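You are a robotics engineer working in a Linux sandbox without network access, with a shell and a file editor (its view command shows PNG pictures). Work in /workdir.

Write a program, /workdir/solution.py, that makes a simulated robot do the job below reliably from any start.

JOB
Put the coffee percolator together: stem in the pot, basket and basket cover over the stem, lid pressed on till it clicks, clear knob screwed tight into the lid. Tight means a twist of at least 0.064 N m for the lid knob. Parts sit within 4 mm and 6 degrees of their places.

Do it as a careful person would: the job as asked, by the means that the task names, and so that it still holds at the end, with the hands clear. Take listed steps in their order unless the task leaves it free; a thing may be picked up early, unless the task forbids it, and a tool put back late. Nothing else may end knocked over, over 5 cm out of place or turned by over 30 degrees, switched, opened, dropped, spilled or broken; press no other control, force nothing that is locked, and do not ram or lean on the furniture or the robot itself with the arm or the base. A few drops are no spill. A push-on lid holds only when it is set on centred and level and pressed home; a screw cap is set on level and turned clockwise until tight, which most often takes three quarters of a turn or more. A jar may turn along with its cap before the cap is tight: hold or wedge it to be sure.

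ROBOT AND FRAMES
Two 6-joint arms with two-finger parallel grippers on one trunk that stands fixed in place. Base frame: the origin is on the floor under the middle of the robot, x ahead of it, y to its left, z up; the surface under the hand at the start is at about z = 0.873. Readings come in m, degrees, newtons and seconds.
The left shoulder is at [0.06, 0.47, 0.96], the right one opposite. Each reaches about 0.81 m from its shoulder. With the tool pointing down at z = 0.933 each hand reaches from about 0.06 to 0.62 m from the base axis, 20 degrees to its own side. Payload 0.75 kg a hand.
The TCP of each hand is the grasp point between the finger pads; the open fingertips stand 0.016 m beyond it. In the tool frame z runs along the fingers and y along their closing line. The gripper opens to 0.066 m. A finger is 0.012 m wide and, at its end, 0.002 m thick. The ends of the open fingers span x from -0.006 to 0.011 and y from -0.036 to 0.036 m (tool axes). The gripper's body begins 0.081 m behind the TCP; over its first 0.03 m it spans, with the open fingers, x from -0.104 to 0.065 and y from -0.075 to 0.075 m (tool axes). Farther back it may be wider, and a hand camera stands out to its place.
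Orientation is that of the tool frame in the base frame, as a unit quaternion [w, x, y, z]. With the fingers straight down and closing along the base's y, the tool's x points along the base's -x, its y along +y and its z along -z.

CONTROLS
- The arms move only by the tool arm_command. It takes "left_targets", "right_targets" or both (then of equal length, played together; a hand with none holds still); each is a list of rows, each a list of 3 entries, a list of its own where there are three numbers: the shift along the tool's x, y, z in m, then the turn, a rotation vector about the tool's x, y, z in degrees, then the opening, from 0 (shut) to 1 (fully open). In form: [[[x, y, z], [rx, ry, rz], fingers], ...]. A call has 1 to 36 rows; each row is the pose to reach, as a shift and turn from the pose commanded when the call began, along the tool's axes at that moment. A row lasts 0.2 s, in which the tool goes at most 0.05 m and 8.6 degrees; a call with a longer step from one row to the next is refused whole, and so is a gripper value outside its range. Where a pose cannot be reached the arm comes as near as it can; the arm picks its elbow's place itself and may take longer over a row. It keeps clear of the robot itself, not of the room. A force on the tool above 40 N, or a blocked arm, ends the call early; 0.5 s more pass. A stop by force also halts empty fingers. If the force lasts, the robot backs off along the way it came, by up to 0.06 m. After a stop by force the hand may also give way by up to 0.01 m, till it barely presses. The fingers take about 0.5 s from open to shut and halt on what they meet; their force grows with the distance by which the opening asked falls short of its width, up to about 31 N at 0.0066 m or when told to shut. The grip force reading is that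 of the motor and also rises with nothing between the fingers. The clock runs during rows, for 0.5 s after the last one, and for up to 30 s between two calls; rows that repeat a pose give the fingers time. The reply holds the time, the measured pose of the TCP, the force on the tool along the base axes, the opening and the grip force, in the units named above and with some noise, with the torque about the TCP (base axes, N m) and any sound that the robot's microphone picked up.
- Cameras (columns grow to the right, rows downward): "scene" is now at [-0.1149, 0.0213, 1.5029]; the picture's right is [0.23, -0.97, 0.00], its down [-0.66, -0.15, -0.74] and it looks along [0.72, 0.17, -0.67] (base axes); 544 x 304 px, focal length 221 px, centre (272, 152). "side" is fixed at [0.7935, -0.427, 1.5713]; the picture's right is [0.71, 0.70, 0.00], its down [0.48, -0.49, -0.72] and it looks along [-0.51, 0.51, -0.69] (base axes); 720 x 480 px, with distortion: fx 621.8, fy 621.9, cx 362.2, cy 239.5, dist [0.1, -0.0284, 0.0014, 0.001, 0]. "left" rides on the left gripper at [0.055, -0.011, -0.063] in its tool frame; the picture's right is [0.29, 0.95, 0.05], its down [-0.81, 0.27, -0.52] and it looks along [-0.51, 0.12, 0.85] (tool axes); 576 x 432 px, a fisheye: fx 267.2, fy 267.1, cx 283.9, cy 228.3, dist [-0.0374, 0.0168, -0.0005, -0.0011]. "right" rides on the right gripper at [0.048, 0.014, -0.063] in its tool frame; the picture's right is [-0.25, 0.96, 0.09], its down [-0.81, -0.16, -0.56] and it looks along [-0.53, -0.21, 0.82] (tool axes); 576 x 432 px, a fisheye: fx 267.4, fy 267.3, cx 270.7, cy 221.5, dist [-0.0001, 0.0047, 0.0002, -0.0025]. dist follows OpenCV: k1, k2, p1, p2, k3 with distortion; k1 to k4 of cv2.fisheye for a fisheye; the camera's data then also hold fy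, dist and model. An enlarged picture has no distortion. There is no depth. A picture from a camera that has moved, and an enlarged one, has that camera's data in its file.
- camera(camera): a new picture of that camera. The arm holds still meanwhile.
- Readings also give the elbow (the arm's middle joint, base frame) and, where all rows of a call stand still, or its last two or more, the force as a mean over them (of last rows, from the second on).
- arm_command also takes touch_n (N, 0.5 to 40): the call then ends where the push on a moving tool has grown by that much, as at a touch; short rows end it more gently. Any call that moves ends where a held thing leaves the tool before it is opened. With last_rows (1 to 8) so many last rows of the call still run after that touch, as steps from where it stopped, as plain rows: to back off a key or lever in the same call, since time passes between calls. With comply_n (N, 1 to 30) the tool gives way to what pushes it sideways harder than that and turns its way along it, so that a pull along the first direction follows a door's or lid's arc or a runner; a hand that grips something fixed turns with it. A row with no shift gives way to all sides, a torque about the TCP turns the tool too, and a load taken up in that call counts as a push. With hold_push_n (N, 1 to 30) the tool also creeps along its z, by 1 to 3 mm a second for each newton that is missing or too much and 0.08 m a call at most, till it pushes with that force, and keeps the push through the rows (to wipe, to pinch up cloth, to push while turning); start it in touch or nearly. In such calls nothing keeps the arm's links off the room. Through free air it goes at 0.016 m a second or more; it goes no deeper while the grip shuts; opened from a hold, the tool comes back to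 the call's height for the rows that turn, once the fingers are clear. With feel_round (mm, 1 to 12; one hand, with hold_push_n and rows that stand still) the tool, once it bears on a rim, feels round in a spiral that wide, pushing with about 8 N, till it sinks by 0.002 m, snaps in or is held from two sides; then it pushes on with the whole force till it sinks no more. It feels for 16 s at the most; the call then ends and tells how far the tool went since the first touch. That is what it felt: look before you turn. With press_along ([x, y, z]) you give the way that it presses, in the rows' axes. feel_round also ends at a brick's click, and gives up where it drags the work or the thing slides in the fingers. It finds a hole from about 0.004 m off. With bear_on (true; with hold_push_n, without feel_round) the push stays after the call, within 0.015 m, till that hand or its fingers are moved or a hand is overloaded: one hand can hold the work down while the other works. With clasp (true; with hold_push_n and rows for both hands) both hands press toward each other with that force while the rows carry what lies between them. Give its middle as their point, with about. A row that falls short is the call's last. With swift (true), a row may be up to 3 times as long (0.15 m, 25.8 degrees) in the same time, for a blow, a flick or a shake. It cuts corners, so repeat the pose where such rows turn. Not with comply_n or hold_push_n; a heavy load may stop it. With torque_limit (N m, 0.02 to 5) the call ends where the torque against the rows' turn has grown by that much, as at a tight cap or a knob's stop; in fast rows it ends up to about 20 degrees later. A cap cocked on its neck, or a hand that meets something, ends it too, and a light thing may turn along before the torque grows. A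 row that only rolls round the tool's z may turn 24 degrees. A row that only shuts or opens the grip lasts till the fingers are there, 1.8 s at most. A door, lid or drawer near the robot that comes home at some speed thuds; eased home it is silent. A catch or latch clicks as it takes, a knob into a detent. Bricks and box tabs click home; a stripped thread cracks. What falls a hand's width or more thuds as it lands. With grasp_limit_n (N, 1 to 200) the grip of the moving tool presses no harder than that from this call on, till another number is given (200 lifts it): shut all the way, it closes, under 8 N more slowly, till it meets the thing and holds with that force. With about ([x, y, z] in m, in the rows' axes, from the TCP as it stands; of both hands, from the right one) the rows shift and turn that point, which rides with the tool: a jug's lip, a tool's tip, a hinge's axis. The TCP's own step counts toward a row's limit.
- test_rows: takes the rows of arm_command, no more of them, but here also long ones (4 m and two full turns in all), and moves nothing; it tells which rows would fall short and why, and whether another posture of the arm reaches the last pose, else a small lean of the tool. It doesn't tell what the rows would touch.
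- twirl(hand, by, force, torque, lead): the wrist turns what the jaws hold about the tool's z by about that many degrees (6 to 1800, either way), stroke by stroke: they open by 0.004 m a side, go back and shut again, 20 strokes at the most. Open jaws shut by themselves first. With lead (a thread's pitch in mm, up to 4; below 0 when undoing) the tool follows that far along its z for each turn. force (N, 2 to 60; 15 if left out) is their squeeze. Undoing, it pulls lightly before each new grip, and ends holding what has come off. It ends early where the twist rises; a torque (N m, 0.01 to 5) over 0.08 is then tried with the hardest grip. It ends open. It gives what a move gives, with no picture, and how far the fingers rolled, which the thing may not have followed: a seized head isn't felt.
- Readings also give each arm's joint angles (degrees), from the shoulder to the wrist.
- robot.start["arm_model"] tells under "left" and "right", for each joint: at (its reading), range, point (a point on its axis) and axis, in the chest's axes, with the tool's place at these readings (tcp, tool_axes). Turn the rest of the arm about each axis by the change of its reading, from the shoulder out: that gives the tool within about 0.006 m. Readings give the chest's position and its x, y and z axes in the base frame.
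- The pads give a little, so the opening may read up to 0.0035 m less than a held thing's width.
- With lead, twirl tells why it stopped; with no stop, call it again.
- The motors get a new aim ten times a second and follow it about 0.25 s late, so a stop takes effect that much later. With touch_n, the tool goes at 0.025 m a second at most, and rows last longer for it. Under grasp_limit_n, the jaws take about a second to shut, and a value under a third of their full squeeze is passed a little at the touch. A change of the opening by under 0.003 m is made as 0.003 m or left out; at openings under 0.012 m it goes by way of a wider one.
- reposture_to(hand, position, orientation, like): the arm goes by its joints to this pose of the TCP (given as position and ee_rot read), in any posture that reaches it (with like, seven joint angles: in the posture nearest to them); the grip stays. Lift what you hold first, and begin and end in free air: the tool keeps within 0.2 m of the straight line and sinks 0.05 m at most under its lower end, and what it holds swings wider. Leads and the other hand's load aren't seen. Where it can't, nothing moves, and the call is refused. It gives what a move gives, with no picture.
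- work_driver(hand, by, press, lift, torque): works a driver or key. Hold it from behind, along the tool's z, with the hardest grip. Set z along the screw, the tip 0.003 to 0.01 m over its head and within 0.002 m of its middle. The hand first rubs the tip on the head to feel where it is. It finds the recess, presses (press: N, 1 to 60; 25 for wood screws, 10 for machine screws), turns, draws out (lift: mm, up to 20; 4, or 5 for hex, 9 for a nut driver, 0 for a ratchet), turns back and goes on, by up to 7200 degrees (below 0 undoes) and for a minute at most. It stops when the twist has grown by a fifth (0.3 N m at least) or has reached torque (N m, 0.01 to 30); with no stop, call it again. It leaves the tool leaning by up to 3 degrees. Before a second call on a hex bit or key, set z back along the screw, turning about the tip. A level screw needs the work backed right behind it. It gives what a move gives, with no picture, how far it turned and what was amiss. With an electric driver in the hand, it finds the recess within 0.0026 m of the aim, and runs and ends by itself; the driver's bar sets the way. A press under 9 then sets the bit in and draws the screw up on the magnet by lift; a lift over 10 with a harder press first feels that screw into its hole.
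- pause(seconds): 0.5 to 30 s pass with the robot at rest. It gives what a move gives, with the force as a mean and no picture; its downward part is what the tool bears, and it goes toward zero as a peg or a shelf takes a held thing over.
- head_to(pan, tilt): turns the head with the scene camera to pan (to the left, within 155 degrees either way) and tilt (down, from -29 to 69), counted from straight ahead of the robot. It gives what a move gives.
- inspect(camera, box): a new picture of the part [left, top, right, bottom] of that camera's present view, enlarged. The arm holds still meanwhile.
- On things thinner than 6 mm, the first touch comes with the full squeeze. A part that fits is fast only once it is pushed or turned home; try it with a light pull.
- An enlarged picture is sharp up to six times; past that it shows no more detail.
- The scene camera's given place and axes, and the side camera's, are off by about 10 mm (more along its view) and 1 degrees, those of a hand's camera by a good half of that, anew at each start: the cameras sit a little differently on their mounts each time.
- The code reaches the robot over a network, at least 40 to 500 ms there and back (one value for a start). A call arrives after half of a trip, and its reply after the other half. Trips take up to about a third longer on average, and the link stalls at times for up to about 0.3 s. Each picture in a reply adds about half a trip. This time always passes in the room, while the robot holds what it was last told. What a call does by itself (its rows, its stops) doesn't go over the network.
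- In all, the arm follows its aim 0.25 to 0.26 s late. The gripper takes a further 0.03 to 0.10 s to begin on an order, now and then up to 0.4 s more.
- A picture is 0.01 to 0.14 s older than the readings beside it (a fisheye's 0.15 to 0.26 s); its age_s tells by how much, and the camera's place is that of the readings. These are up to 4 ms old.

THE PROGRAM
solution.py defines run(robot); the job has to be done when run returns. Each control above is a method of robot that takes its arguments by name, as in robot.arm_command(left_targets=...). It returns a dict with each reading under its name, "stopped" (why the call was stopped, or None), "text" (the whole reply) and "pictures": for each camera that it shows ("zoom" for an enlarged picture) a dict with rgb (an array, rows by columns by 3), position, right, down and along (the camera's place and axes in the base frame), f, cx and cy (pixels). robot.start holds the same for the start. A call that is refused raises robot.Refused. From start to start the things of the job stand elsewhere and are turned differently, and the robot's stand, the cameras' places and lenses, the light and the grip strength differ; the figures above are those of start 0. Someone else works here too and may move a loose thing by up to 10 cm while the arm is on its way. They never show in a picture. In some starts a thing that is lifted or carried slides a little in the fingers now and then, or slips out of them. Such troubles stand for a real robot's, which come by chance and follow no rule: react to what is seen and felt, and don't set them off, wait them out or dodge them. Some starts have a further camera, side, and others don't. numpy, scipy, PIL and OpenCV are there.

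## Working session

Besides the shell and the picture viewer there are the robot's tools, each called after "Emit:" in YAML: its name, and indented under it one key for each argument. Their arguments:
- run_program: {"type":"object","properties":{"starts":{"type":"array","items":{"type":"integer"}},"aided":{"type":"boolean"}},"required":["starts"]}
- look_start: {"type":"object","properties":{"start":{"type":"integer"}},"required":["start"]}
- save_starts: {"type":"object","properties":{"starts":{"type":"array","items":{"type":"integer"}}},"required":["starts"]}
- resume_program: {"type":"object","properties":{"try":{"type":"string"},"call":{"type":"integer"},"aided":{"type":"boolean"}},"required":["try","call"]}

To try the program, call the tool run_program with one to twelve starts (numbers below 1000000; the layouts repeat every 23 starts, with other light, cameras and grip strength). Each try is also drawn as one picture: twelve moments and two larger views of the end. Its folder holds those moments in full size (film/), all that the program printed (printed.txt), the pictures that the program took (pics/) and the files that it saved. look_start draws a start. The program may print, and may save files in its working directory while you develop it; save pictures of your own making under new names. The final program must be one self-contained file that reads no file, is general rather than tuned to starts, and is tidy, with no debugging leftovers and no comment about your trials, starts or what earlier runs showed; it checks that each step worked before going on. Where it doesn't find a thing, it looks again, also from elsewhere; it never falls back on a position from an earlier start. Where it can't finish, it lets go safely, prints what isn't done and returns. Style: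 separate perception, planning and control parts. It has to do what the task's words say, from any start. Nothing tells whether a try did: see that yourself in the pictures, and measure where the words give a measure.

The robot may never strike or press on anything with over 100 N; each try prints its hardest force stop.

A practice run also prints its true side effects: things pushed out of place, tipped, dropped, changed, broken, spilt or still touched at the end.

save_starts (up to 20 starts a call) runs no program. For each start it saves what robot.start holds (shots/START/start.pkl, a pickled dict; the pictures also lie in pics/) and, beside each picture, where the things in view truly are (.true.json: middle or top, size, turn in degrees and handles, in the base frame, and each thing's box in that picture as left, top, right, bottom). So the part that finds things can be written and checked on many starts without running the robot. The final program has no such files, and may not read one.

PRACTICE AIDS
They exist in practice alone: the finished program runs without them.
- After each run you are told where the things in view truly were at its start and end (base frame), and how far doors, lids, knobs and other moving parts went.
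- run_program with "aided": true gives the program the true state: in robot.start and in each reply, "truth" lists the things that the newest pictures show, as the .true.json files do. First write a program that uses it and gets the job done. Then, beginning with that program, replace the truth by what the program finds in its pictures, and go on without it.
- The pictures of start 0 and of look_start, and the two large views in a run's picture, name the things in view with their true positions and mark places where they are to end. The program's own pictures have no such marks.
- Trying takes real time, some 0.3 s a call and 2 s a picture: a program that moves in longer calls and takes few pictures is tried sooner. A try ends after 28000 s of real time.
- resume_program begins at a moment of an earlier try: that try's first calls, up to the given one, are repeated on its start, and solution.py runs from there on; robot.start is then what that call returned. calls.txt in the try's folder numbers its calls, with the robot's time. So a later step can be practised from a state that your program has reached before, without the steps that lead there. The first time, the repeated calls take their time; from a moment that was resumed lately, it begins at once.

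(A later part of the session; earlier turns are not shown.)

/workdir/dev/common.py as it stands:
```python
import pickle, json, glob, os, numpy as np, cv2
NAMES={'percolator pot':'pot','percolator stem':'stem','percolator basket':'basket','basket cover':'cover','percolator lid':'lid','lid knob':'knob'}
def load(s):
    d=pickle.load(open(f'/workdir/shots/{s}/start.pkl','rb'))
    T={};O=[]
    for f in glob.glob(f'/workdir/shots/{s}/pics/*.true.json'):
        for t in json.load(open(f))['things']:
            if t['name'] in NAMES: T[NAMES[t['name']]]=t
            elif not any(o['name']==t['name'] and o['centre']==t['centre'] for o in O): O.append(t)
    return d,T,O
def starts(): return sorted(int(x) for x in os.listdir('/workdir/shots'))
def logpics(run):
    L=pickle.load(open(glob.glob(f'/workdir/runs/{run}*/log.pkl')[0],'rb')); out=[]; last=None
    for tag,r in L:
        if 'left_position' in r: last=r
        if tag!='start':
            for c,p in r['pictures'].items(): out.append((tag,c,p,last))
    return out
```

```bash
cd /workdir && cat src/m_crew.py src/n_job.py
```

```text
# ---------------------------------------------------------------------------
# Control: finding the parts with the head and both hands
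# ---------------------------------------------------------------------------

class Crew:
    """The head and both hands. The left hand does the work, and the right one helps."""

    def __init__(self, robot):
        chains = {side: Chain(robot.start, side) for side in ("left", "right")}
        self.robot, self.calibration = robot, Calibration(chains, counter=0.87)
        self.world = World(self.calibration)
        self.hands = [Hand(robot, self.world, Arm(robot, side, self.calibration)) for side in chains]
        self.worker, self.helper = self.hands
        self.head = Camera(robot, "scene", self.calibration)
        self.first_view, self.sought = None, []

    def middle(self):
        """The middle of the counter that the arms reach."""
        return np.array([0.45, 0.05, self.world.counter])

    def ready(self, hand):
        """Has the other hand get out of the way, and this one calibrated."""
        for other in self.hands:
            if other is not hand:
                other.park()
        if not hand.calibrated:
            hand.calibrate(6 if hand is self.worker else 4)
        return hand

    def nearest_hand(self, point):
        far = self.worker.planner.reach(point) > 0.72 > self.helper.planner.reach(point)
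        return self.ready(self.helper if far else self.worker)

    def survey(self):
        """Finds the parts and the free room, and calibrates the cameras and the working arm."""
        if not self.first_view:
            self.look_over()
        self.ready(self.worker)
        for name in ORDER:
            if name not in self.world.poses:
                self.chart()
                self.seek_on_counter(name, thorough=False)
        self.chart()

    def look_over(self):
        """Finds the opaque parts from the head."""
        for hand in self.hands:
            hand.arm.follow([hand.arm.joints_for(hand.rest)], 0.04)
        for pan, tilt in ((5, 45), (15, 42), (-10, 42)):
            self.robot.head_to(pan=pan, tilt=tilt)
            self.head.adopt(self.head.picture())
            view, found = self.head.overview(), {}
            for name in ("pot", "stem", "lid", "basket", "cover"):
                if sighting := find(view, SHAPES[name], [Pose()], self.middle(), 0.45, [*found.values()], 0.08):
                    found[name] = sighting
            if "pot" in found:
                break
        else:
            raise Trouble("the pot cannot be found")
        for name, sighting in found.items():
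            self.calibration.add_mark(name, sighting.pose.p)
            self.calibration.add_standing(name, view, sighting)
        self.world.adopt_marks()
        self.first_view = view
        self.chart()

    def chart(self):
        """Reads the pot's handle and the bare counter off the first view, as it is calibrated by now."""
        world, view = self.world, self.first_view
        view.pose = self.head.pose
        world.handle = find_handle(view, world.body("pot"), world.neighbours("pot"), world.handle)
        world.worktop = Worktop(view, world.counter, list(map(world.body, world.poses)), world.screens())

    def strayed(self):
        """The opaque parts that the head does not show where they are believed to be."""
        for hand in self.hands:
            hand.park()
        world, view = self.world, self.head.overview()
        return {name for name in set(world.poses) - {"knob"}
                if not locate(view, world.body(name), world.screens(name), 0.008).sure()}

    def seek(self, name, thorough):
        """Finds a part anew, first where it was last; tells whether it did."""
        return (self.world.in_pot(name) and self.seek_in_pot(name)
                or self.seek_on_counter(name, thorough) or self.seek_in_pot(name))

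    def seek_in_pot(self, name):
        """Looks in and on the pot from two sides. A knob lost over the pot is left to be felt for in the lid."""
        world, hand, earlier = self.world, self.ready(self.worker), []
        rim, seat = world.body("pot").top, world.seat(name).p
        while name not in ("pot", "knob") and len(earlier) < 2:
            earlier.append(hand.arm.q)
            if not hand.face(rim, "pot", earlier):
                continue
            rests = world.rests(name, [0, *LEANS])
            perched = find(hand.camera.wide(), world.shape(name), rests, rim, 0.05, hand.screens(name), 0.02)
            inside = hand.examine(name, seat + UP * 0.01, [0, *LEANS], 0.03)[1]
            sighting = max(perched or inside, inside, key=Sighting.merit)
            if sighting.unmistakable() and sighting.pose.p[2] > seat[2] - (0.03 if name == "stem" else 0.008):
                world.put(name, sighting.pose)
                return True
        return name == "knob" and world.in_pot(name)

    def seek_on_counter(self, name, thorough):
        world = self.world
        for view, screens, middle, reach in self.search_views(name):
            screens = screens + world.neighbours(name)
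            if sighting := next(filter(None, self.make_out(name, thorough, view, screens, middle, reach)), None):
                world.note(name, sighting)
                if name == "pot":
                    world.handle = find_handle(view, world.body("pot"), screens, world.handle)
                return True
        return False

    def search_views(self, name):
        """Views in which to look for a part: near where it was, from the head, then from above the counter.

        Every third search leaves out the first of these, lest something there keep passing for the part.
        """
        world = self.world
        self.sought.append(name)
        if name in world.poses and self.sought.count(name) % 3:
            middle = world.body(name).middle
            hand = self.nearest_hand(middle)
            hand.face(middle, name, [hand.arm.q], (0.24, 0.3))
            yield hand.camera.wide(), hand.own_screens(), world.standing(middle).p, 0.15
        for hand in self.hands:
            hand.park()
        yield self.head.overview(), [], self.middle(), 0.45
        for spot in self.worker.planner.search_spots(name, self.head.pose.p):
            hand = self.nearest_hand(spot)
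            if hand.face(spot + UP * 0.015, name, distances=(0.24, 0.3, 0.36)):
                yield hand.camera.wide(), hand.own_screens(), spot, 0.15

    def make_out(self, name, thorough, view, screens, middle, reach):
        """Follows up what may be that part in a view, and yields a sighting or None for each lead.

        A thorough search, as for anything clear, is also for a fallen part, and takes a close look at each lead.
        """
        world = self.world
        landmark, height = world.landmark(name)
        shape = world.shape(landmark)
        if name == "pot" or not (thorough or shape.clear):
            yield find(view, shape, [Pose(UP * height)], middle, reach, screens, 0.02)
            return
        for tilts in [[0]] if shape.clear else [[0], FALLEN[name], LEANS]:
            hit = find(view, shape, world.rests(name, tilts), middle, reach, screens, 0.02)
            leads = [Body(shape, resting_pose(hit, world.counter)).middle] if hit else []
            if shape.clear:
                leads += list(world.worktop.oddities(view, screens, middle, reach, shape.radius))
            for lead in leads:
                yield self.nearest_hand(lead).identify(name, lead, sorted({0, *tilts, *FALLEN[name]}))
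# ---------------------------------------------------------------------------
# The job
# ---------------------------------------------------------------------------

# The parts of each stage, and how far from the shoulder the pot should, and may, stand for them.
STAGES = [(("stem", "basket", "cover"), 0.53, 0.6), (("lid", "knob"), 0.45, 0.485)]


class Job(Crew):
    """Has the hands put the parts together, and gets over troubles on the way."""

    def __init__(self, robot):
        super().__init__(robot)
        self.missing, self.elusive, self.moved, self.twists = set(), set(), [], []
        self.surveyed = self.upset = self.tight = False

    def relocate(self, name, pot_spot):
        """Moves a part to where the working hand gets at it, off the pot's way; tells whether it could."""
        if self.moved.count(name) > 4:
            return False
        plans = [(*hand.planner.relocation(name, self.worker.planner, pot_spot), hand) for hand in self.hands]
        cost, spot, hand = min(plans, key=lambda plan: plan[0] + (not plan[2].calibrated))
        if cost < np.inf:
            grip = self.ready(hand).planner.grip(name, spot)[1]
            if not grip:
                raise Trouble(f"there is no way to move the {name}")
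            lay = self.world.lies(name)
            hand.pick(name, grip)
            hand.set_down(spot)
            self.moved.append(name)
            if lay and name == "knob":
                self.missing.add(name)
        return cost < np.inf

    def bring_pot(self, name):
        """One step toward having the pot near enough to fit that part; tells whether it made one."""
        foot = self.world.poses["pot"].p
        names, wanted, limit = next(stage for stage in STAGES if name in stage[0])
        bearable = wanted + 0.02 if name == "stem" and "pot" not in self.moved else limit + 0.01
        planners = [hand.planner for hand in self.hands]
        spot, mover, blockers = plan_pot_move(planners, names, (wanted, limit, bearable))
        if blockers:
            return any(self.relocate(blocker, spot) for blocker in blockers)
        if norm(spot - foot) > 0.01:
            self.ready(self.hands[mover]).draw_pot(spot)
            self.moved.append("pot")
        return norm(spot - foot) > 0.01

    def fetch(self, name):
        """One step toward having that part in the working hand, with the pot near enough."""
        world, hand = self.world, self.worker
        if not world.in_pot(name) and self.bring_pot(name):
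            return
        cost, grip = hand.planner.grip(name)
        awkward = cost > 4 + 6 * self.moved.count(name) or (world.lies(name) and not world.in_pot(name))
        if awkward and self.relocate(name, world.poses["pot"].p):
            return
        if grip:
            self.ready(hand).pick(name, grip)
        elif not any(self.relocate(other, world.poses["pot"].p) for other in world.crowding(name)):
            raise Trouble(f"there is no way to take the {name}")

    def fit(self, name):
        self.worker.set_in(name)
        if name == "lid":
            self.worker.press_home()
        self.worker.let_go(0.06)

    def is_home(self, name):
        """Whether a part in the pot sits right. That is heard of the lid, and felt of the knob as it is turned."""
        world, hand = self.world, self.ready(self.worker)
        if name in ("lid", "knob"):
            if hand.lid_clicked():
                world.put(name, world.seat(name))
            return hand.lid_clicked()
        if world.lies(name) or norm(world.poses[name].p - world.seat(name).p) > 0.025:
            return False
        if norm(hand.arm.tool.p - world.body("pot").top) > 0.12:
            hand.face(world.body("pot").top, "pot")
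        return hand.seated(name)

    def tighten(self):
        """One stroke on the knob. If it jams early, or a hard push does not make it take, it is set in afresh."""
        world, hand, twists = self.world, self.ready(self.worker), self.twists
        if not hand.grip_knob():
            del world.poses[world.fitted.pop()]
            twists.clear()
            self.elusive.add("knob")
            raise Missing("knob")
        hard = len(twists) == 3 * STROKE
        tight = hand.turn_knob(twists, 18 if hard else 9) and not hard
        if len(twists) < HALF_TURN or (len(twists) >= 6 * STROKE and not tight):
            if not hand.take_off_knob():
                raise Trouble("the knob neither comes tight nor comes off")
            twists.clear()
            self.elusive.add("knob")
            self.put_aside(hand)
        elif tight:
            if not hand.lid_clicked():
                raise Trouble("the lid has come loose")
            self.tight = True

    def put_aside(self, hand):
        spot = hand.planner.resting_place(hand.load, hand.held, self.worker.planner)
        if spot is None:
            raise Trouble(f"there is no place to set the {hand.load} down")
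        hand.set_down(spot)

    def recover(self):
        """After a trouble: notes what a hand has lost, and frees the hands, unless only the pot has moved."""
        world = self.world
        for hand in self.hands:
            name = hand.load
            if name and not hand.feels(name):
                self.missing.add(name)
                self.elusive.add(name)
                world.put(name, world.standing(hand.held_pose().p))
                hand.load = hand.held = None
            if not hand.load:
                hand.back_off()
            elif name == "pot" or norm(hand.held_pose().p - world.seat(name).p) < 5 * MM:
                hand.give_up_load()
            elif not self.missing:
                self.put_aside(hand)
        self.upset = False

    def step(self):
        """Does the next thing that the state of the work calls for."""
        world = self.world
        name = next((name for name in ORDER if name not in world.fitted), None)
        if self.upset:
            self.recover()
        elif not self.surveyed:
            self.survey()
            self.missing, self.surveyed = self.strayed(), True
        elif self.missing or name not in [*world.poses, self.worker.load, None]:
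            self.regain("pot" if "pot" in self.missing else min(self.missing, default=name))
        elif not name:
            self.tighten()
        elif self.worker.load:
            self.fit(name)
        elif world.in_pot(name) and self.is_home(name):
            world.fitted.append(name)
        else:
            self.fetch(name)

    def regain(self, name):
        """Seeks a part; thoroughly if it may have fallen, or has been sought before."""
        world, believed = self.world, self.world.poses.get(name)
        found = self.seek(name, thorough=name in self.elusive)
        self.elusive.add(name)
        if not found:
            raise Trouble(f"the {name} cannot be found")
        self.missing.discard(name)
        world.unmoved = name if believed and norm(world.poses[name].p - believed.p) < 4 * MM else None

    def assemble(self):
        """Works till the knob is tight or the same trouble keeps coming; returns the troubles met."""
        troubles = []
        for _ in range(120):
            try:
                self.step()
            except (Trouble, self.robot.Refused) as trouble:
                self.upset = True
                if isinstance(trouble, Missing):
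                    self.missing.add(trouble.name)
                troubles.append(str(trouble))
            if self.tight or len(troubles) > 25 or (troubles and troubles.count(troubles[-1]) > 5):
                break
        return troubles

    def leave(self):
        """Sets down whatever is still held, and takes the hands clear."""
        for hand in self.hands:
            for release in (self.put_aside, Hand.give_up_load):
                with contextlib.suppress(Trouble, self.robot.Refused):
                    if hand.load:
                        release(hand)
            with contextlib.suppress(Trouble, self.robot.Refused):
                if self.first_view:
                    hand.back_off()
                    hand.park()


def run(robot):
    job = Job(robot)
    troubles = job.assemble()
    job.leave()
    if not job.tight:
        undone = [f"the {name} is not fitted" for name in ORDER if name not in job.world.fitted]
        print("Not done:", "; ".join([*undone, "the knob is not screwed tight", *troubles[-1:]]))
```

```bash
cd /workdir && cat src/e_search.py; ls runs/061_start190 | grep under; grep -n "false find" runs/061_start190/log.txt; cat dev/mont.py
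```

```text
# ---------------------------------------------------------------------------
# Perception: searching the counter for the parts and for free room
# ---------------------------------------------------------------------------

def scan(view, shape, rest, middle, reach, screens):
    """Scores and poses of the likeliest vacant places for a shape that rests so, within reach of middle."""
    cell = np.clip(0.1 * norm(view.pose.p - middle), 0.03, 0.08)
    ticks = np.arange(-np.ceil(reach / cell), np.ceil(reach / cell) + 1) * cell
    places, scores = [], []
    for centre in lattice(ticks, ticks, [0]) + middle:
        if norm(centre - middle) > reach + cell / 2 or not view.holds(view.project(centre), -20):
            continue
        points, tangents = Body(shape, rest.shifted(centre)).outline(view.pose.p)
        stride = len(points) // 90 + 1
        points, tangents = points[::stride], tangents[::stride]
        density = view.pixels_per_metre(centre)
        spread = max(1.2, max(0.05 * shape.radius, 1 * MM) * density)
        side = np.linspace(-cell / 2, cell / 2, int(cell * density / (1.3 * spread)) + 1, endpoint=False)
        shifts = lattice(side, side, [0])
        slants = view.slant_of(view.trace(points, tangents)[1])
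        scores.append(view.agreement(view.project(points + shifts[:, None]), slants, spread).mean(axis=1))
        places.append(centre + shifts)
    if not places:
        return []
    places, scores = np.vstack(places), np.hstack(scores)
    scores[hidden(places + rest.to_world(UP * shape.height / 2), view.pose.p, screens)] = -np.inf
    for other in screens:
        if isinstance(other, Body):
            scores[norm(places + rest.p - other.pose.p) < 0.025] = -np.inf
    return [(scores[i], rest.shifted(places[i])) for i in best_apart(places, scores, 0.015, 12)]


def faintness(view, body, screens):
    """Near 1 where the counter has much the same colour at the body's place as round it, as with a clear thing."""
    eye, ticks = view.pose, np.linspace(-1.4, 1.4, 15) * body.shape.radius
    points = body.middle + lattice(ticks, ticks, [0]) @ eye.R.T
    points = points[~hidden(points + unit(points - eye.p) * 0.05, eye.p, screens)]
    if len(points) < 60:
        return 0.0
    colours = np.log(sample(view.image, view.project(points)[None])[0] + 10)
    contrast = np.percentile(abs(colours - np.median(colours, axis=0)).mean(axis=1), 70)
    return np.exp(-(contrast / 0.21) ** 4)


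def likeness(view, sighting, screens):
    """How much a sighting looks like the real part: above 1 it is to be believed."""
    points, tangents, shown = view.open_outline(sighting, screens)
    if shown < 0.35:
        return 0.0
    pixels, normals = view.trace(points, tangents)
    spread = max(1.0, 0.5 * MM * view.pixels_per_metre(sighting.pose.p))
    evidence = (view.agreement(pixels, view.slant_of(normals), spread).mean() + sighting.score)
    evidence *= min(1.0, 0.7 + shown / 2)
    return evidence * faintness(view, sighting, screens) / 0.8 if sighting.shape.clear else evidence / 1.15


def find(view, shape, rests, middle, reach, screens, depth):
    """The best believable sighting of a shape in one of these resting poses, or None."""
    guesses = [(score, Body(shape, pose)) for rest in rests
               for score, pose in scan(view, shape, rest, middle, reach, screens)]
    guesses.sort(key=lambda guess: -guess[0] * (faintness(view, guess[1], screens) if shape.clear else 1))
    sightings = [locate(view, body, screens, 5 * MM, depth=depth) for _, body in guesses[:3 + len(rests) // 4]]
    best = max(sightings, key=lambda sighting: likeness(view, sighting, screens), default=None)
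    return best if best and likeness(view, best, screens) > 1 else None


def right_way_round(view, basket, screens):
    """The sighting of a basket on its side, with the open end where the tube shows; None if that is in doubt."""
    ends = [basket.pose, Pose(basket.top, basket.pose.R * [1, -1, -1])]
    away, facing = sorted(ends, key=lambda end: end.axis @ (view.pose.p - basket.middle))
    points, tangents, _ = view.open_outline(Body(basket.shape, facing), screens)
    tube = (abs(tangents @ facing.axis) > 0.9) & (norm(facing.to_local(points)[:, :2]) < 0.01)
    if tube.sum() < 8:
        return None
    basket.pose = facing if view.match(*view.trace(points[tube], tangents[tube]), 2)[1].mean() > 0.35 else away
    return basket


def find_handle(view, pot, screens, before):
    """The bearing of the pot's handle; where the view leaves it open, the one nearest to that before."""
    bearings, lengths = np.arange(-180, 180, 2) * DEG, []
    for angle in bearings:
        line = handle_line(pot, angle)
        tangents = np.tile(unit(np.gradient(line, axis=0)), (2, 1))
        points = np.tile(line, (2, 1))
        sides = np.repeat([-HANDLE_RADIUS, HANDLE_RADIUS], len(line))[:, None]
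        points += sides * unit(np.cross(tangents, points - view.pose.p))
        pixels, normals = view.trace(points, tangents)
        shown = view.holds(pixels) & ~hidden(points, view.pose.p, [pot, *screens])
        fit = view.agreement(pixels, view.slant_of(normals), 1.5 * MM * view.pixels_per_metre(line[0]))
        lengths.append((fit - 0.35) @ shown * norm(line[1] - line[0]))
    return bearings[np.argmax(lengths + 3 * MM * np.cos(bearings - before))]


def disc(radius):
    return cv2.getStructuringElement(cv2.MORPH_ELLIPSE, (2 * radius + 1, 2 * radius + 1))


def without_specks(mask, least):
    """The patches of a mask that have at least that many cells."""
    patches = cv2.connectedComponents(mask.astype(np.uint8))[1]
    return ((patches > 0) & (np.bincount(patches.ravel())[patches] >= least)).astype(np.uint8)


def hull(mask):
    corners = cv2.convexHull(cv2.findNonZero(mask.astype(np.uint8)))
    return cv2.fillConvexPoly(np.zeros(mask.shape, np.uint8), corners, 1)


class Worktop:
    """Where the counter is bare but for the parts, and what else may stand on it."""

    CELL, CORNER, SHAPE = 4 * MM, np.array([0.14, -0.5]), (180, 275)
    TALLEST, SPECK = 0.11, 0.04 ** 2

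    def __init__(self, view, counter, parts, screens):
        cells = np.indices(self.SHAPE).reshape(2, -1).T
        self.points = np.c_[cells * self.CELL + self.CORNER, np.full(len(cells), counter)]
        aparts = [norm((self.points - part.pose.p)[:, :2]) - part.shape.radius for part in parts]
        apart = np.min(aparts, axis=0).reshape(self.SHAPE)
        screens = screens + [Block(part.extent()) for part in parts if part.shape.height < 0.1]
        behind = hidden(self.points, view.pose.p, screens).reshape(self.SHAPE)
        plain = self.plain(view, apart) | (apart < 0)
        bare = cv2.morphologyEx(plain | cv2.dilate(behind.astype(np.uint8), disc(3)), cv2.MORPH_CLOSE, disc(3))
        bare = 1 - without_specks(1 - bare, self.SPECK / self.CELL ** 2)
        within = hull(plain)
        self.distance = cv2.distanceTransform(np.pad(bare & within, 1), cv2.DIST_L2, 5)[1:-1, 1:-1] * self.CELL
        self.clutter = self.carve(within & (1 - bare), view.pose.p, counter)

    def texture(self, view):
        """For each cell: its colour in a view, whether it is in the picture, and whether it looks even there."""
        soft = np.log(cv2.GaussianBlur(view.image, (0, 0), 1.2) + 25)
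        across, down = cv2.Sobel(soft, -1, 1, 0), cv2.Sobel(soft, -1, 0, 1)
        upright_seam, level_seam = (slice(middle - 6, middle + 6) for middle in view.size // 2)
        across[:, upright_seam] = down[level_seam] = 0
        slope = np.hypot(across, down).mean(axis=2) / 8
        grain = max(0.01, 1.4 * np.median(slope))
        edges = without_specks(cv2.morphologyEx(slope, cv2.MORPH_TOPHAT, disc(5)) > grain, 30)
        pixels = view.project(self.points).reshape(*self.SHAPE, 2)
        shown = view.holds(pixels)
        return sample(soft, pixels), shown, shown & (sample(cv2.dilate(edges, disc(2)), pixels) == 0)

    def oddities(self, view, screens, middle, reach, radius):
        """Where a view shows something of about that radius on the bare counter, within reach of middle."""
        _, shown, even = self.texture(view)
        known = hidden(self.points, view.pose.p, screens).reshape(self.SHAPE) | (self.distance == 0)
        odd = (shown & ~even) & (cv2.dilate(known.astype(np.uint8), disc(2)) == 0)
        shares = cv2.GaussianBlur(odd.astype(float), (0, 0), 0.7 * radius / self.CELL).ravel()
        shares[(shares < 0.25) | (norm(self.points - middle) > reach)] = -np.inf
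        behind, eye = self.points[best_apart(self.points, shares, 3 * radius, 3)], view.pose.p
        return behind + (eye - behind) * radius / (eye[2] - behind[:, 2:])

    def plain(self, view, apart):
        """The cells of the even surface that the parts stand on."""
        colours, _, even = self.texture(view)
        labels = cv2.connectedComponents(cv2.erode(even.astype(np.uint8), disc(2)))[1]
        beside = (labels > 0) & (apart > 0) & (apart < 0.03)
        main = labels == np.bincount(labels[beside]).argmax()
        votes = np.bincount(labels[beside & (hull(main | (apart < 0)) > 0)])
        tone = np.median(colours[main], axis=0)
        shades = {label: np.median(colours[labels == label], axis=0) - tone for label in np.flatnonzero(votes > 8)}
        kept = [label for label, shade in shades.items() if np.ptp(shade) < 0.12 and abs(shade.mean()) < 0.7]
        return cv2.dilate(np.isin(labels, kept).astype(np.uint8), disc(3))

    def carve(self, taken, eye, counter):
        """Columns (x, y, 0, radius, top) that hold whatever else stands on the counter."""
        taken = cv2.morphologyEx(taken, cv2.MORPH_OPEN, disc(2))
        feet = self.points.reshape(*self.SHAPE, 3)[::4, ::4][taken[::4, ::4] > 0]
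        tops = np.full(len(feet), self.TALLEST)
        for height in np.arange(self.TALLEST, 0, -0.005):
            shadows = eye + (feet - eye) * (eye[2] - counter) / (eye[2] - counter - height)
            tops[self.room_at(shadows) > 0] = height
        return np.c_[feet[:, :2], np.tile([0, 3 * self.CELL], (len(feet), 1)), counter + tops]

    def room_at(self, points):
        """How far the bare counter extends round each point."""
        cells = np.rint((points[..., :2] - self.CORNER) / self.CELL).astype(int)
        return self.distance[tuple(np.moveaxis(cells.clip(0, np.array(self.SHAPE) - 1), -1, 0))]
v077_under.jpg
v077_under.pkl
v078_under.jpg
v078_under.pkl
v079_under.jpg
v079_under.pkl
v080_under.jpg
v080_under.pkl
v081_under.jpg
v081_under.pkl
6:[120 248s] false find cover [363.   68.3 871.3]
import sys,cv2,numpy as np
def mont(ims,cols,w,out,labels=None,h=None):
    ims=[cv2.imread(i) if isinstance(i,str) else i for i in ims]
    h=h or max(int(round(i.shape[0]*w/i.shape[1])) for i in ims); T=[]
    for k,i in enumerate(ims):
        if i.ndim==2: i=cv2.cvtColor(i,cv2.COLOR_GRAY2BGR)
        s=min(w/i.shape[1],h/i.shape[0]); j=cv2.resize(i,None,fx=s,fy=s,interpolation=cv2.INTER_AREA if s<1 else cv2.INTER_CUBIC)[:h,:w]
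        t=np.zeros((h,w,3),np.uint8); t[:j.shape[0],:j.shape[1]]=j
        if labels: cv2.putText(t,str(labels[k]),(3,14),0,0.45,(0,0,0),3); cv2.putText(t,str(labels[k]),(3,14),0,0.45,(0,255,255),1)
        T.append(t)
    while len(T)%cols: T.append(np.zeros_like(T[0]))
    cv2.imwrite(out,np.vstack([np.hstack(T[r:r+cols]) for r in range(0,len(T),cols)]))
if __name__=='__main__':
    mont(sys.argv[3:],int(sys.argv[1]),int(sys.argv[2]),'/workdir/view/m.png',[a.split('/')[-1] for a in sys.argv[3:]])
```

```bash
cd /workdir && python3 dev/mont.py 3 480 runs/061_start190/v07[789]_under.jpg runs/061_start190/v08[01]_under.jpg runs/061_start190/v005_find_cover.jpg; cat dev/lib.py; head -12 runs/061_start190/log.txt
```

```text
import sys,glob,time,pickle; sys.path.insert(0,'/workdir/dev')
for _f in sorted(glob.glob('/workdir/src/*.py')): exec(compile(open(_f).read(),_f,'exec'))
from common import load,starts,logpics,NAMES
from mont import mont
np.set_printoptions(precision=3,suppress=True,linewidth=200)
def draw(v,bodies,screens=(),k=1.5,crop=True):
    im=cv2.resize(np.ascontiguousarray(v.rgb[...,::-1]),None,fx=k,fy=k,interpolation=cv2.INTER_CUBIC); U=[]
    for b in bodies if isinstance(bodies,list) else [bodies]:
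        P,T,_=v.open_outline(b,screens)
        if len(P)==0: continue
        u,n=v.trace(P,T); w=v.match(u,n,1.2)[1]; u=(u+.5)*k-.5; U.append(u)
        for i,x in enumerate(u): cv2.circle(im,tuple(np.rint(x*16).astype(int)),12,(0,0,255) if w[i]<0.4 else (0,255,255),-1,cv2.LINE_AA,4)
    if crop and U:
        u=np.vstack(U); a=np.maximum(u.min(0)-30,0).astype(int); b=np.maximum(u.max(0)+30,a+10).astype(int); im=im[a[1]:b[1],a[0]:b[0]]
    return im
def truebody(t,name,scale=1): return Body(SHAPES[name].scaled(scale),Pose(t['centre'][:2]+[(t['foot_top_z'][0]+t['foot_top_z'][1]+t['centre'][2])/3-SHAPES[name].height*scale/2]))
def truescale(T): return np.sum([T[k]['size'][2]+(T[k]['size'][1]+T[k]['size'][0] if k!='pot' else 0) for k in T])/np.sum([SHAPES[k].height+(4*SHAPES[k].radius if k!='pot' else 0) for k in T])
def unflat(t):
    if t[0]=='block': b=Block.__new__(Block); b.planes=t[1]; return b
    return Body(SHAPES[t[0]].scaled(t[1]),Pose(t[2],t[3]))
def kept(f):
    D=pickle.load(open(f,'rb')); v=View(dict(rgb=cv2.imdecode(D['png'],-1),f=D['f'],cx=D['c'][0],cy=D['c'][1]),Pose(D['p'],D['R'])); D['screens']=[unflat(s) for s in D['screens']]
    if 'guess' in D: D['guess']=unflat(D['guess'])
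    return v,D
[120 248s]   v1 find pot scene rests 1 lk 1.29 [503.6 119.3 865.6] 1.00
[120 248s]   v2 find stem scene rests 1 None
[120 248s]   v3 find lid scene rests 1 lk 1.39 [444.4 269.3 867. ] 1.00
[120 248s]   v4 find basket scene rests 1 None
[120 248s]   v5 find cover scene rests 1 lk 1.03 [355.2  59.8 874.9] 1.00
[120 248s] false find cover [363.   68.3 871.3]
[122 259s]   fingers 0.89
[124 261s]   fingers 0.91
[126 267s]   v6 lid sc 0.82 sh 1.00 lk 1.44 r49 d [ 4.8 14.6  3.1] tilt [ 1.3 -1.5]
[128 273s]   v7 cover sc 0.36 sh 1.00 lk 0.69 r30 d [-5.9  8.   4.6] tilt [ 2.1 -2.7]
[129 273s]   v8 cover sc 0.45 sh 1.00 lk 0.80 r50 d [-7.5  7.1  8.9] tilt [-0.3 -3.9]
[130 273s]   v9 pot sc 0.52 sh 0.97 lk 0.86 r39 d [ 20.  -10.5  -2.9] tilt [ 2.5 -3. ]
```

View /workdir/view/m.png

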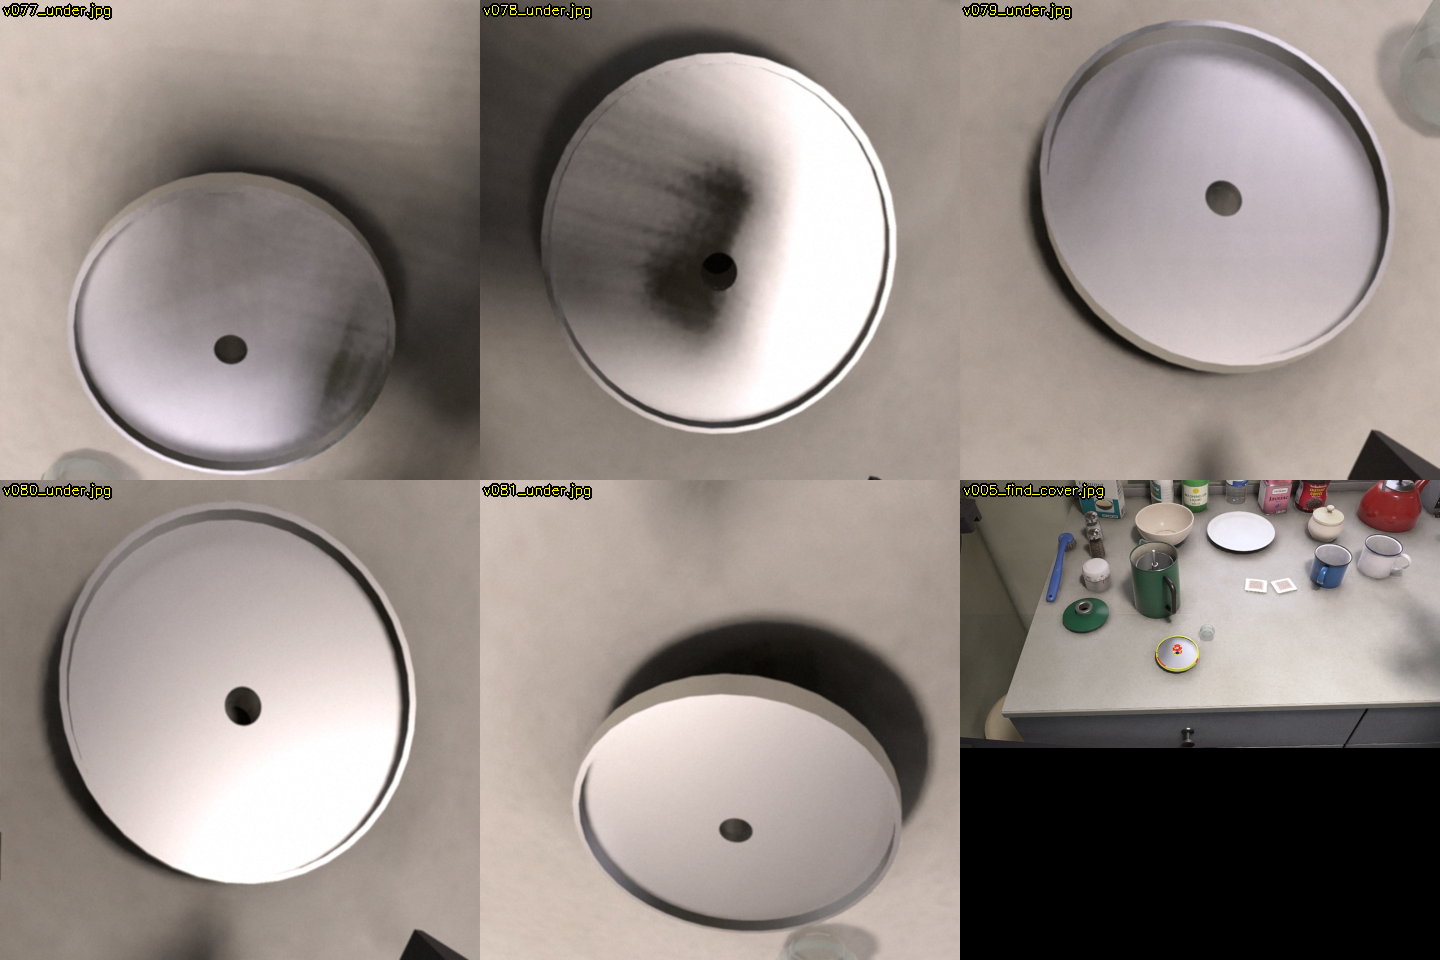

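```bash
cd /workdir && cat src/c_vision.py src/k_hand.py
```

```text
# ---------------------------------------------------------------------------
# Perception: fitting shapes to the edges in a picture
# ---------------------------------------------------------------------------

def camera_pose(picture):
    axes = np.c_[picture["right"], picture["down"], picture["along"]]
    return Pose(picture["position"], Rotation.from_matrix(axes).as_matrix())


def sample(image, pixels):
    return cv2.remap(image, pixels.astype(np.float32), None, cv2.INTER_LINEAR,
                     borderMode=cv2.BORDER_REPLICATE)


class View:
    """A picture without distortion, and the pose of its camera."""

    SLANTS = 12

    def __init__(self, picture, pose):
        self.rgb, self.focal, self.pose = picture["rgb"], picture["f"], pose
        self.centre = np.array([picture["cx"], picture["cy"]]) - 0.5
        self.size = np.array(self.rgb.shape[1::-1])
        self.image = cv2.GaussianBlur(self.rgb.astype(np.float32), (0, 0), 0.7)
        self._distances = None

    def project(self, points):
        local = self.pose.to_local(points)
        return local[..., :2] / np.maximum(local[..., 2:], 1e-4) * self.focal + self.centre

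    def holds(self, pixels, margin=3):
        return np.all((pixels >= margin) & (pixels <= self.size - 1 - margin), axis=-1)

    def pixels_per_metre(self, point):
        return self.focal / max(self.pose.to_local(point)[2], 0.02)

    def trace(self, points, tangents):
        """Pixels of edge points, and the edges' normals in the picture."""
        pixels = self.project(points)
        along = unit(self.project(points + tangents * 1e-4) - pixels)
        return pixels, np.c_[-along[:, 1], along[:, 0]]

    def slant_of(self, normals):
        angle = np.arctan2(normals[:, 1], normals[:, 0])
        return np.rint(angle / np.pi * self.SLANTS).astype(int) % self.SLANTS

    def distances(self):
        """For each slant and pixel: how far the nearest edge of that slant is."""
        if self._distances is None:
            soft = cv2.GaussianBlur(self.image, (0, 0), 1.0)
            gx, gy = cv2.Sobel(soft, -1, 1, 0) / 8, cv2.Sobel(soft, -1, 0, 1) / 8
            third = np.full(3, 1 / 3, np.float32)
            a, b = (gx * gx - gy * gy) @ third, (2 * gx * gy) @ third
            angle, strength = 0.5 * np.arctan2(b, a), np.sqrt(np.hypot(a, b))
            grid = np.dstack(np.indices(angle.shape, dtype=np.float32)[::-1])
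            across = np.dstack([np.cos(angle), np.sin(angle)])
            beside = {k: sample(strength, grid + k * across) for k in (-3, -1, 1, 3)}
            edge = ((strength >= np.maximum(beside[-1], beside[1]))
                    & (strength - np.minimum(beside[-3], beside[3]) > 0.9))
            rows, columns = np.nonzero(edge)
            maps = np.ones((self.SLANTS,) + edge.shape, np.uint8)
            for k, plain in enumerate(maps):
                alike = abs(wrap(2 * (angle[edge] - k * np.pi / self.SLANTS))) < 2 * np.pi / self.SLANTS
                plain[rows[alike], columns[alike]] = 0
            self._distances = np.array([cv2.distanceTransform(m, cv2.DIST_L2, 3) for m in maps])
        return self._distances

    def agreement(self, pixels, slants, spread):
        """How well edges of these slants lie at these pixels; mere clutter counts less."""
        inside = self.holds(pixels, 0)
        x, y = np.moveaxis(np.rint(pixels * inside[..., None]).astype(int), -1, 0)
        along, across = [np.exp(-0.5 * (self.distances()[k, y, x].clip(0, 6 * spread) / spread) ** 2)
                         for k in (slants, (slants + self.SLANTS // 2) % self.SLANTS)]
        return along * (1 - 0.4 * across) * inside

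    def match(self, pixels, normals, spread):
        """Offset along each normal to the likeliest edge, and its weight from 0 to 1."""
        reach = int(np.ceil(3 * spread)) + 2
        steps = np.arange(-reach, reach + 1.0)
        line = pixels[:, None] + steps[None, :, None] * normals[:, None]
        along = np.c_[normals[:, 1], -normals[:, 0]][:, None]
        strip = sum(sample(self.image, line + k * along) for k in range(-2, 3)) / 5
        slope = np.sqrt((((strip[:, 2:] - strip[:, :-2]) / 2) ** 2).mean(axis=2))
        a, b, c = slope[:, :-2], slope[:, 1:-1], slope[:, 2:]
        peak = (b > a) & (b >= c)
        offset = steps[2:-2] + peak * 0.5 * (a - c) / np.minimum(a - 2 * b + c, -1e-6)
        weight = peak * b ** 4 / (b ** 4 + 1.6 ** 4) * np.exp(-0.5 * (offset / spread) ** 2)
        best = np.arange(len(pixels)), (weight * b ** 0.3).argmax(axis=1)
        return offset[best], weight[best]

    def open_outline(self, body, screens):
        """The body's edge points that are in the picture and behind none of the screens."""
        points, tangents = body.outline(self.pose.p)
        shown = self.holds(self.project(points))
        for screen in screens:
            shown &= ~screen.hides(points, self.pose.p)
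        return points[shown], tangents[shown], shown.mean() if len(shown) else 0.0


class Sighting(Body):
    """A body as fitted in one view.

    score: share of its open outline that lies on edges, long straight ones counting less;
    shown: share of the outline that is open; weight: inverse covariance of a shift and turn of its pose.
    """

    def __init__(self, shape, pose, eye, score=0.0, shown=0.0, weight=None):
        super().__init__(shape, pose)
        self.eye, self.score, self.shown, self.weight = eye, score, shown, weight

    def merit(self):
        return self.score * min(1.0, 0.7 + self.shown)

    def sure(self):
        return self.score > 0.52 and self.shown > 0.15

    def unmistakable(self):
        """Whether it is to be believed even as the best of many guesses."""
        return self.sure() and (self.merit() > 0.56 if self.shape.clear else self.score > 0.65)


def refine(view, body, screens, spread, tilt=3 * DEG, upright=UP):
    """Pulls a body onto the edges that lie within about spread pixels of its outline."""
    pose = body.pose
    for width in np.r_[spread, np.geomspace(max(spread, 1.2), 1.2, 9), 1.2]:
        points, tangents, shown = view.open_outline(Body(body.shape, pose), screens)
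        if len(points) < 20:
            return Sighting(body.shape, pose, view.pose)
        pixels, normals = view.trace(points, tangents)
        offset, weight = view.match(pixels, normals, width)
        local = view.pose.to_local(points)
        pull = np.c_[normals, -(normals * local[:, :2]).sum(1) / local[:, 2]] @ view.pose.R.T
        pull *= view.focal / local[:, 2:]
        J = np.c_[pull, np.cross(points - pose.p, pull)]
        stiffness = weight / (2 * width) ** 2
        H = J.T @ (J * stiffness[:, None])
        prior = np.diag([0.01 ** -2] * 3 + [tilt ** -2] * 3)
        prior[3:, 3:] += np.outer(pose.axis, pose.axis) * 1e4
        righting = np.r_[0, 0, 0, np.cross(pose.axis, upright)] / tilt ** 2
        pose = pose.nudged(np.linalg.solve(H + prior, J.T @ (stiffness * offset) + righting))
    slants = view.slant_of(normals)
    crowding = np.maximum(np.bincount(slants)[slants], 2 * len(slants) / view.SLANTS)
    return Sighting(body.shape, pose, view.pose, np.average(weight, weights=1 / crowding), shown, H)


def best_apart(places, scores, apart, count):
    """Indices of the best scores whose places lie some way apart."""
    scores, chosen = np.array(scores, float), []
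    while len(chosen) < count and len(scores) and scores.max() > -np.inf:
        chosen.append(int(scores.argmax()))
        scores[norm(places - places[chosen[-1]]) < apart] = -np.inf
    return chosen


def lattice(*axes):
    return np.stack(np.meshgrid(*axes), axis=-1).reshape(-1, len(axes))


def search_shift(view, body, screens, steps, counts, keep):
    """The body at its best shifts, up to so many steps across and along the line of sight."""
    points, tangents, _ = view.open_outline(body, screens)
    if len(points) < 20:
        return [body]
    stride = len(points) // 150 + 1
    points, tangents = points[::stride], tangents[::stride]
    slants = view.slant_of(view.trace(points, tangents)[1])
    pivot = body.at(body.shape.pivot)
    weight = np.exp(-abs((points - pivot) @ body.pose.axis) / 0.06)
    grid = lattice(*[np.arange(-count, count + 1) for count in counts])
    axes = swing(view.pose.axis, unit(pivot - view.pose.p)) @ view.pose.R
    shifts = (grid * steps) @ axes.T
    spread = max(1.2, 0.6 * steps[0] * view.pixels_per_metre(pivot))
    scores = view.agreement(view.project(points + shifts[:, None]), slants, spread) @ weight
    return [Body(body.shape, body.pose.shifted(shifts[i])) for i in best_apart(grid, scores, 1.9, keep)]


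def search_tilt(view, body, screens, reach):
    """The body at its best tilt about its pivot."""
    points, tangents, _ = view.open_outline(body, screens)
    if len(points) < 20:
        return body
    pivot = body.at(body.shape.pivot)
    side = np.linspace(-reach, reach, 21)
    tilts = lattice(side, side, [0]) @ body.pose.R.T
    moved = points + np.cross(tilts[:, None], points - pivot)
    spread = max(1.5, 0.05 * reach * body.shape.height * view.pixels_per_metre(pivot))
    scores = view.agreement(view.project(moved), view.slant_of(view.trace(points, tangents)[1]), spread)
    R = turn(tilts[scores.sum(axis=1).argmax()])
    return Body(body.shape, Pose(pivot + R @ (body.pose.p - pivot), R @ body.pose.R))


def locate(view, guess, screens, reach, tilt=3 * DEG, depth=None):
    """The best sighting of a body within reach, and within about twice tilt, of a guess."""
    step = np.clip(reach / 8, 1 * MM, 2.5 * MM)
    stretch = np.clip(0.7 * norm(guess.pose.p - view.pose.p) / guess.shape.radius, 1, 12)
    steps = step * np.array([1, 1, stretch])
    counts = np.ceil([reach, reach, reach if depth is None else depth] / steps)
    sightings = []
    for body in search_shift(view, guess, screens, steps, counts, 4):
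        body = search_shift(view, body, screens, steps / 2.5, (3, 3, 3), 1)[0]
        if body.shape.height > 0.1:
            body = search_tilt(view, body, screens, 2 * tilt)
        spread = np.clip(1.2 * MM * view.pixels_per_metre(body.at(body.shape.pivot)), 2, 5)
        sightings.append(refine(view, body, screens, spread, tilt, guess.pose.axis))
    return max(sightings, key=Sighting.merit)
# ---------------------------------------------------------------------------
# Control: going places and looking
# ---------------------------------------------------------------------------

class Scout:
    """An arm with its camera: goes places and looks at parts."""

    def __init__(self, robot, world, arm):
        self.world, self.arm, self.calibration = world, arm, world.calibration
        self.camera = Camera(robot, arm.side, world.calibration, arm)
        self.planner = Planner(world, arm)
        self.rest = self.planner.rest
        self.load, self.held, self.calibrated = None, None, False

    def go(self, goals):
        """Goes to the first of the goals that there is a clear way to; tells whether there was one."""
        arm = self.arm
        pilot = self.planner.pilot(max(arm.gap, arm.opening), self.held)
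        route = next(filter(None, (pilot.route(arm.tool, goal) for goal in goals)), None)
        if route:
            arm.follow([arm.joints_for(pose) for pose in route], 0.02 if self.held else 0.035)
        return bool(route)

    def travel(self, *goals):
        if not self.go(goals):
            raise Trouble(f"the {self.arm.side} arm has no clear way")

    def parked(self):
        return norm(self.arm.tool.p - self.rest.p) < 0.04

    def park(self):
        if not self.parked():
            turned = [Pose(self.rest.p, turn(UP * angle) @ self.arm.tool.R) for angle in (0, 0.7, -0.7, 1.5, -1.5)]
            self.travel(*(turned if self.held else [self.rest]))

    def face(self, target, but, earlier=(), distances=(0.2, 0.25, 0.3)):
        """Goes to where the camera shows a point, if there is such a place; tells whether there is."""
        views = self.planner.viewpoints(self.camera.mount, target, distances, self.world.neighbours(but), earlier)
        there = not self.load and self.go(itertools.islice(views, 6))
        if there and self.arm.opening < FULL_GAP:
            self.arm.grip(FULL_GAP)
        return there

    def own_screens(self, but=None):
        """What of the hand and its load may hide a part."""
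        tool = self.arm.tool
        fingers = [Block(tool.to_world(corners), 1.5 * MM) for corners in finger_corners(self.arm.gap)]
        return fingers + ([Body(self.held.shape, tool @ self.held.pose)] if self.load not in (None, but) else [])

    def screens(self, but):
        return self.own_screens(but) + self.world.screens(but)

    def shows(self, name):
        """Whether the middle of a part is in open view."""
        eye, body = self.camera.pose, self.world.body(name)
        middle = body.at(body.shape.pivot)
        return (angle_between(eye.axis, middle - eye.p) < 33 * DEG
                and not hidden(middle[None], eye.p, self.screens(name))[0])

    def sight(self, name, reach, pose=None, tilt=3 * DEG):
        """Takes a picture of where a part should be; returns it with the sighting, or with None."""
        guess = Body(self.world.shape(name), pose or self.world.poses[name])
        shot, screens = self.camera.look([guess], 0.7 * reach), self.screens(name)
        sighting = locate(shot, guess, screens, reach, tilt)
        return shot, sighting if sighting.sure() else None

    def check_place(self, name, reach=0.015):
        """Looks at a part from here, and returns how far it is from where it was believed to be.

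        If it does not show, it is missing, unless it has just been seen unmoved from elsewhere.
        """
        world, believed = self.world, self.world.poses[name]
        sighting = self.sight(world.landmark(name)[0], reach)[1]
        if sighting and angle_between(sighting.pose.axis, believed.axis) < 10 * DEG:
            world.note(name, sighting)
        elif name != world.unmoved:
            raise Missing(name)
        world.unmoved = None
        return norm(world.poses[name].p - believed.p)

    def examine(self, name, place, tilts, reach):
        """Takes a picture of a part that may rest within reach of a place; returns it with the sighting."""
        guesses = [Body(self.world.shape(name), rest.shifted(place)) for rest in self.world.rests(name, tilts)]
        shot, screens = self.camera.look(guesses, reach), self.screens(name)
        sightings = [locate(shot, guess, screens, reach, 5 * DEG) for guess in guesses]
        least = min(0.35, 0.7 * max(one.shown for one in sightings))
        return shot, max((one for one in sightings if one.shown >= least), key=Sighting.merit)

    def identify(self, name, lead, tilts):
        """Goes for a close look at a place on the counter; returns the sighting if that part is there."""
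        earlier = []
        while len(earlier) < 4 and self.face(lead, name, earlier):
            shot, sighting = self.examine(name, self.world.standing(lead).p, tilts, 0.016)
            if not sighting.unmistakable():
                return None
            if name == "basket" and sighting.pose.axis[2] < 0.5:
                sighting = right_way_round(shot, sighting, self.screens(name))
            if sighting:
                return sighting
            earlier.append(self.arm.q)
        return None

    def calibrate(self, views):
        """Calibrates camera and arm on the fingers, and on the standing parts as seen from several sides."""
        world, calibration, earlier = self.world, self.calibration, []
        for gap in (0.03, FULL_GAP):
            self.arm.grip(gap)
            self.camera.calibrate_mount()
        names = [name for name in ["pot", *world.loose()] if world.stands(world.poses[name]) and name != "knob"]
        names.sort(key=lambda name: self.planner.reach(world.poses[name].p))
        near = [name for name in names if self.planner.reach(world.poses[name].p) < 0.75] or names[:1]
        for name in set(names) - set(calibration.marks):
            calibration.add_mark(name, world.poses[name].p, known=True)
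        for first in itertools.islice(itertools.cycle(near), views):
            if not self.face(world.body(first).middle, first, earlier, (0.22, 0.28)):
                continue
            earlier.append(self.arm.q)
            for name in [first] + [name for name in names if name != first and self.shows(name)][:2]:
                self.calibrate_on(name)
        calibration.marks.clear()
        self.calibrated = True

    def calibrate_on(self, name):
        """Adds a picture of a standing part to the calibration; a wider one if the first does not show it."""
        doubt = self.camera.doubt(self.world.poses[name].p)
        for reach in sorted({np.clip(3.5 * doubt, 0.015, 0.05), 0.05}):
            shot, sighting = self.sight(name, reach)
            if sighting and sighting.shown > 0.55 and likeness(shot, sighting, self.screens(name)) > 1:
                self.calibration.add_standing(name, shot, sighting)
                self.world.adopt_marks()
                return
```

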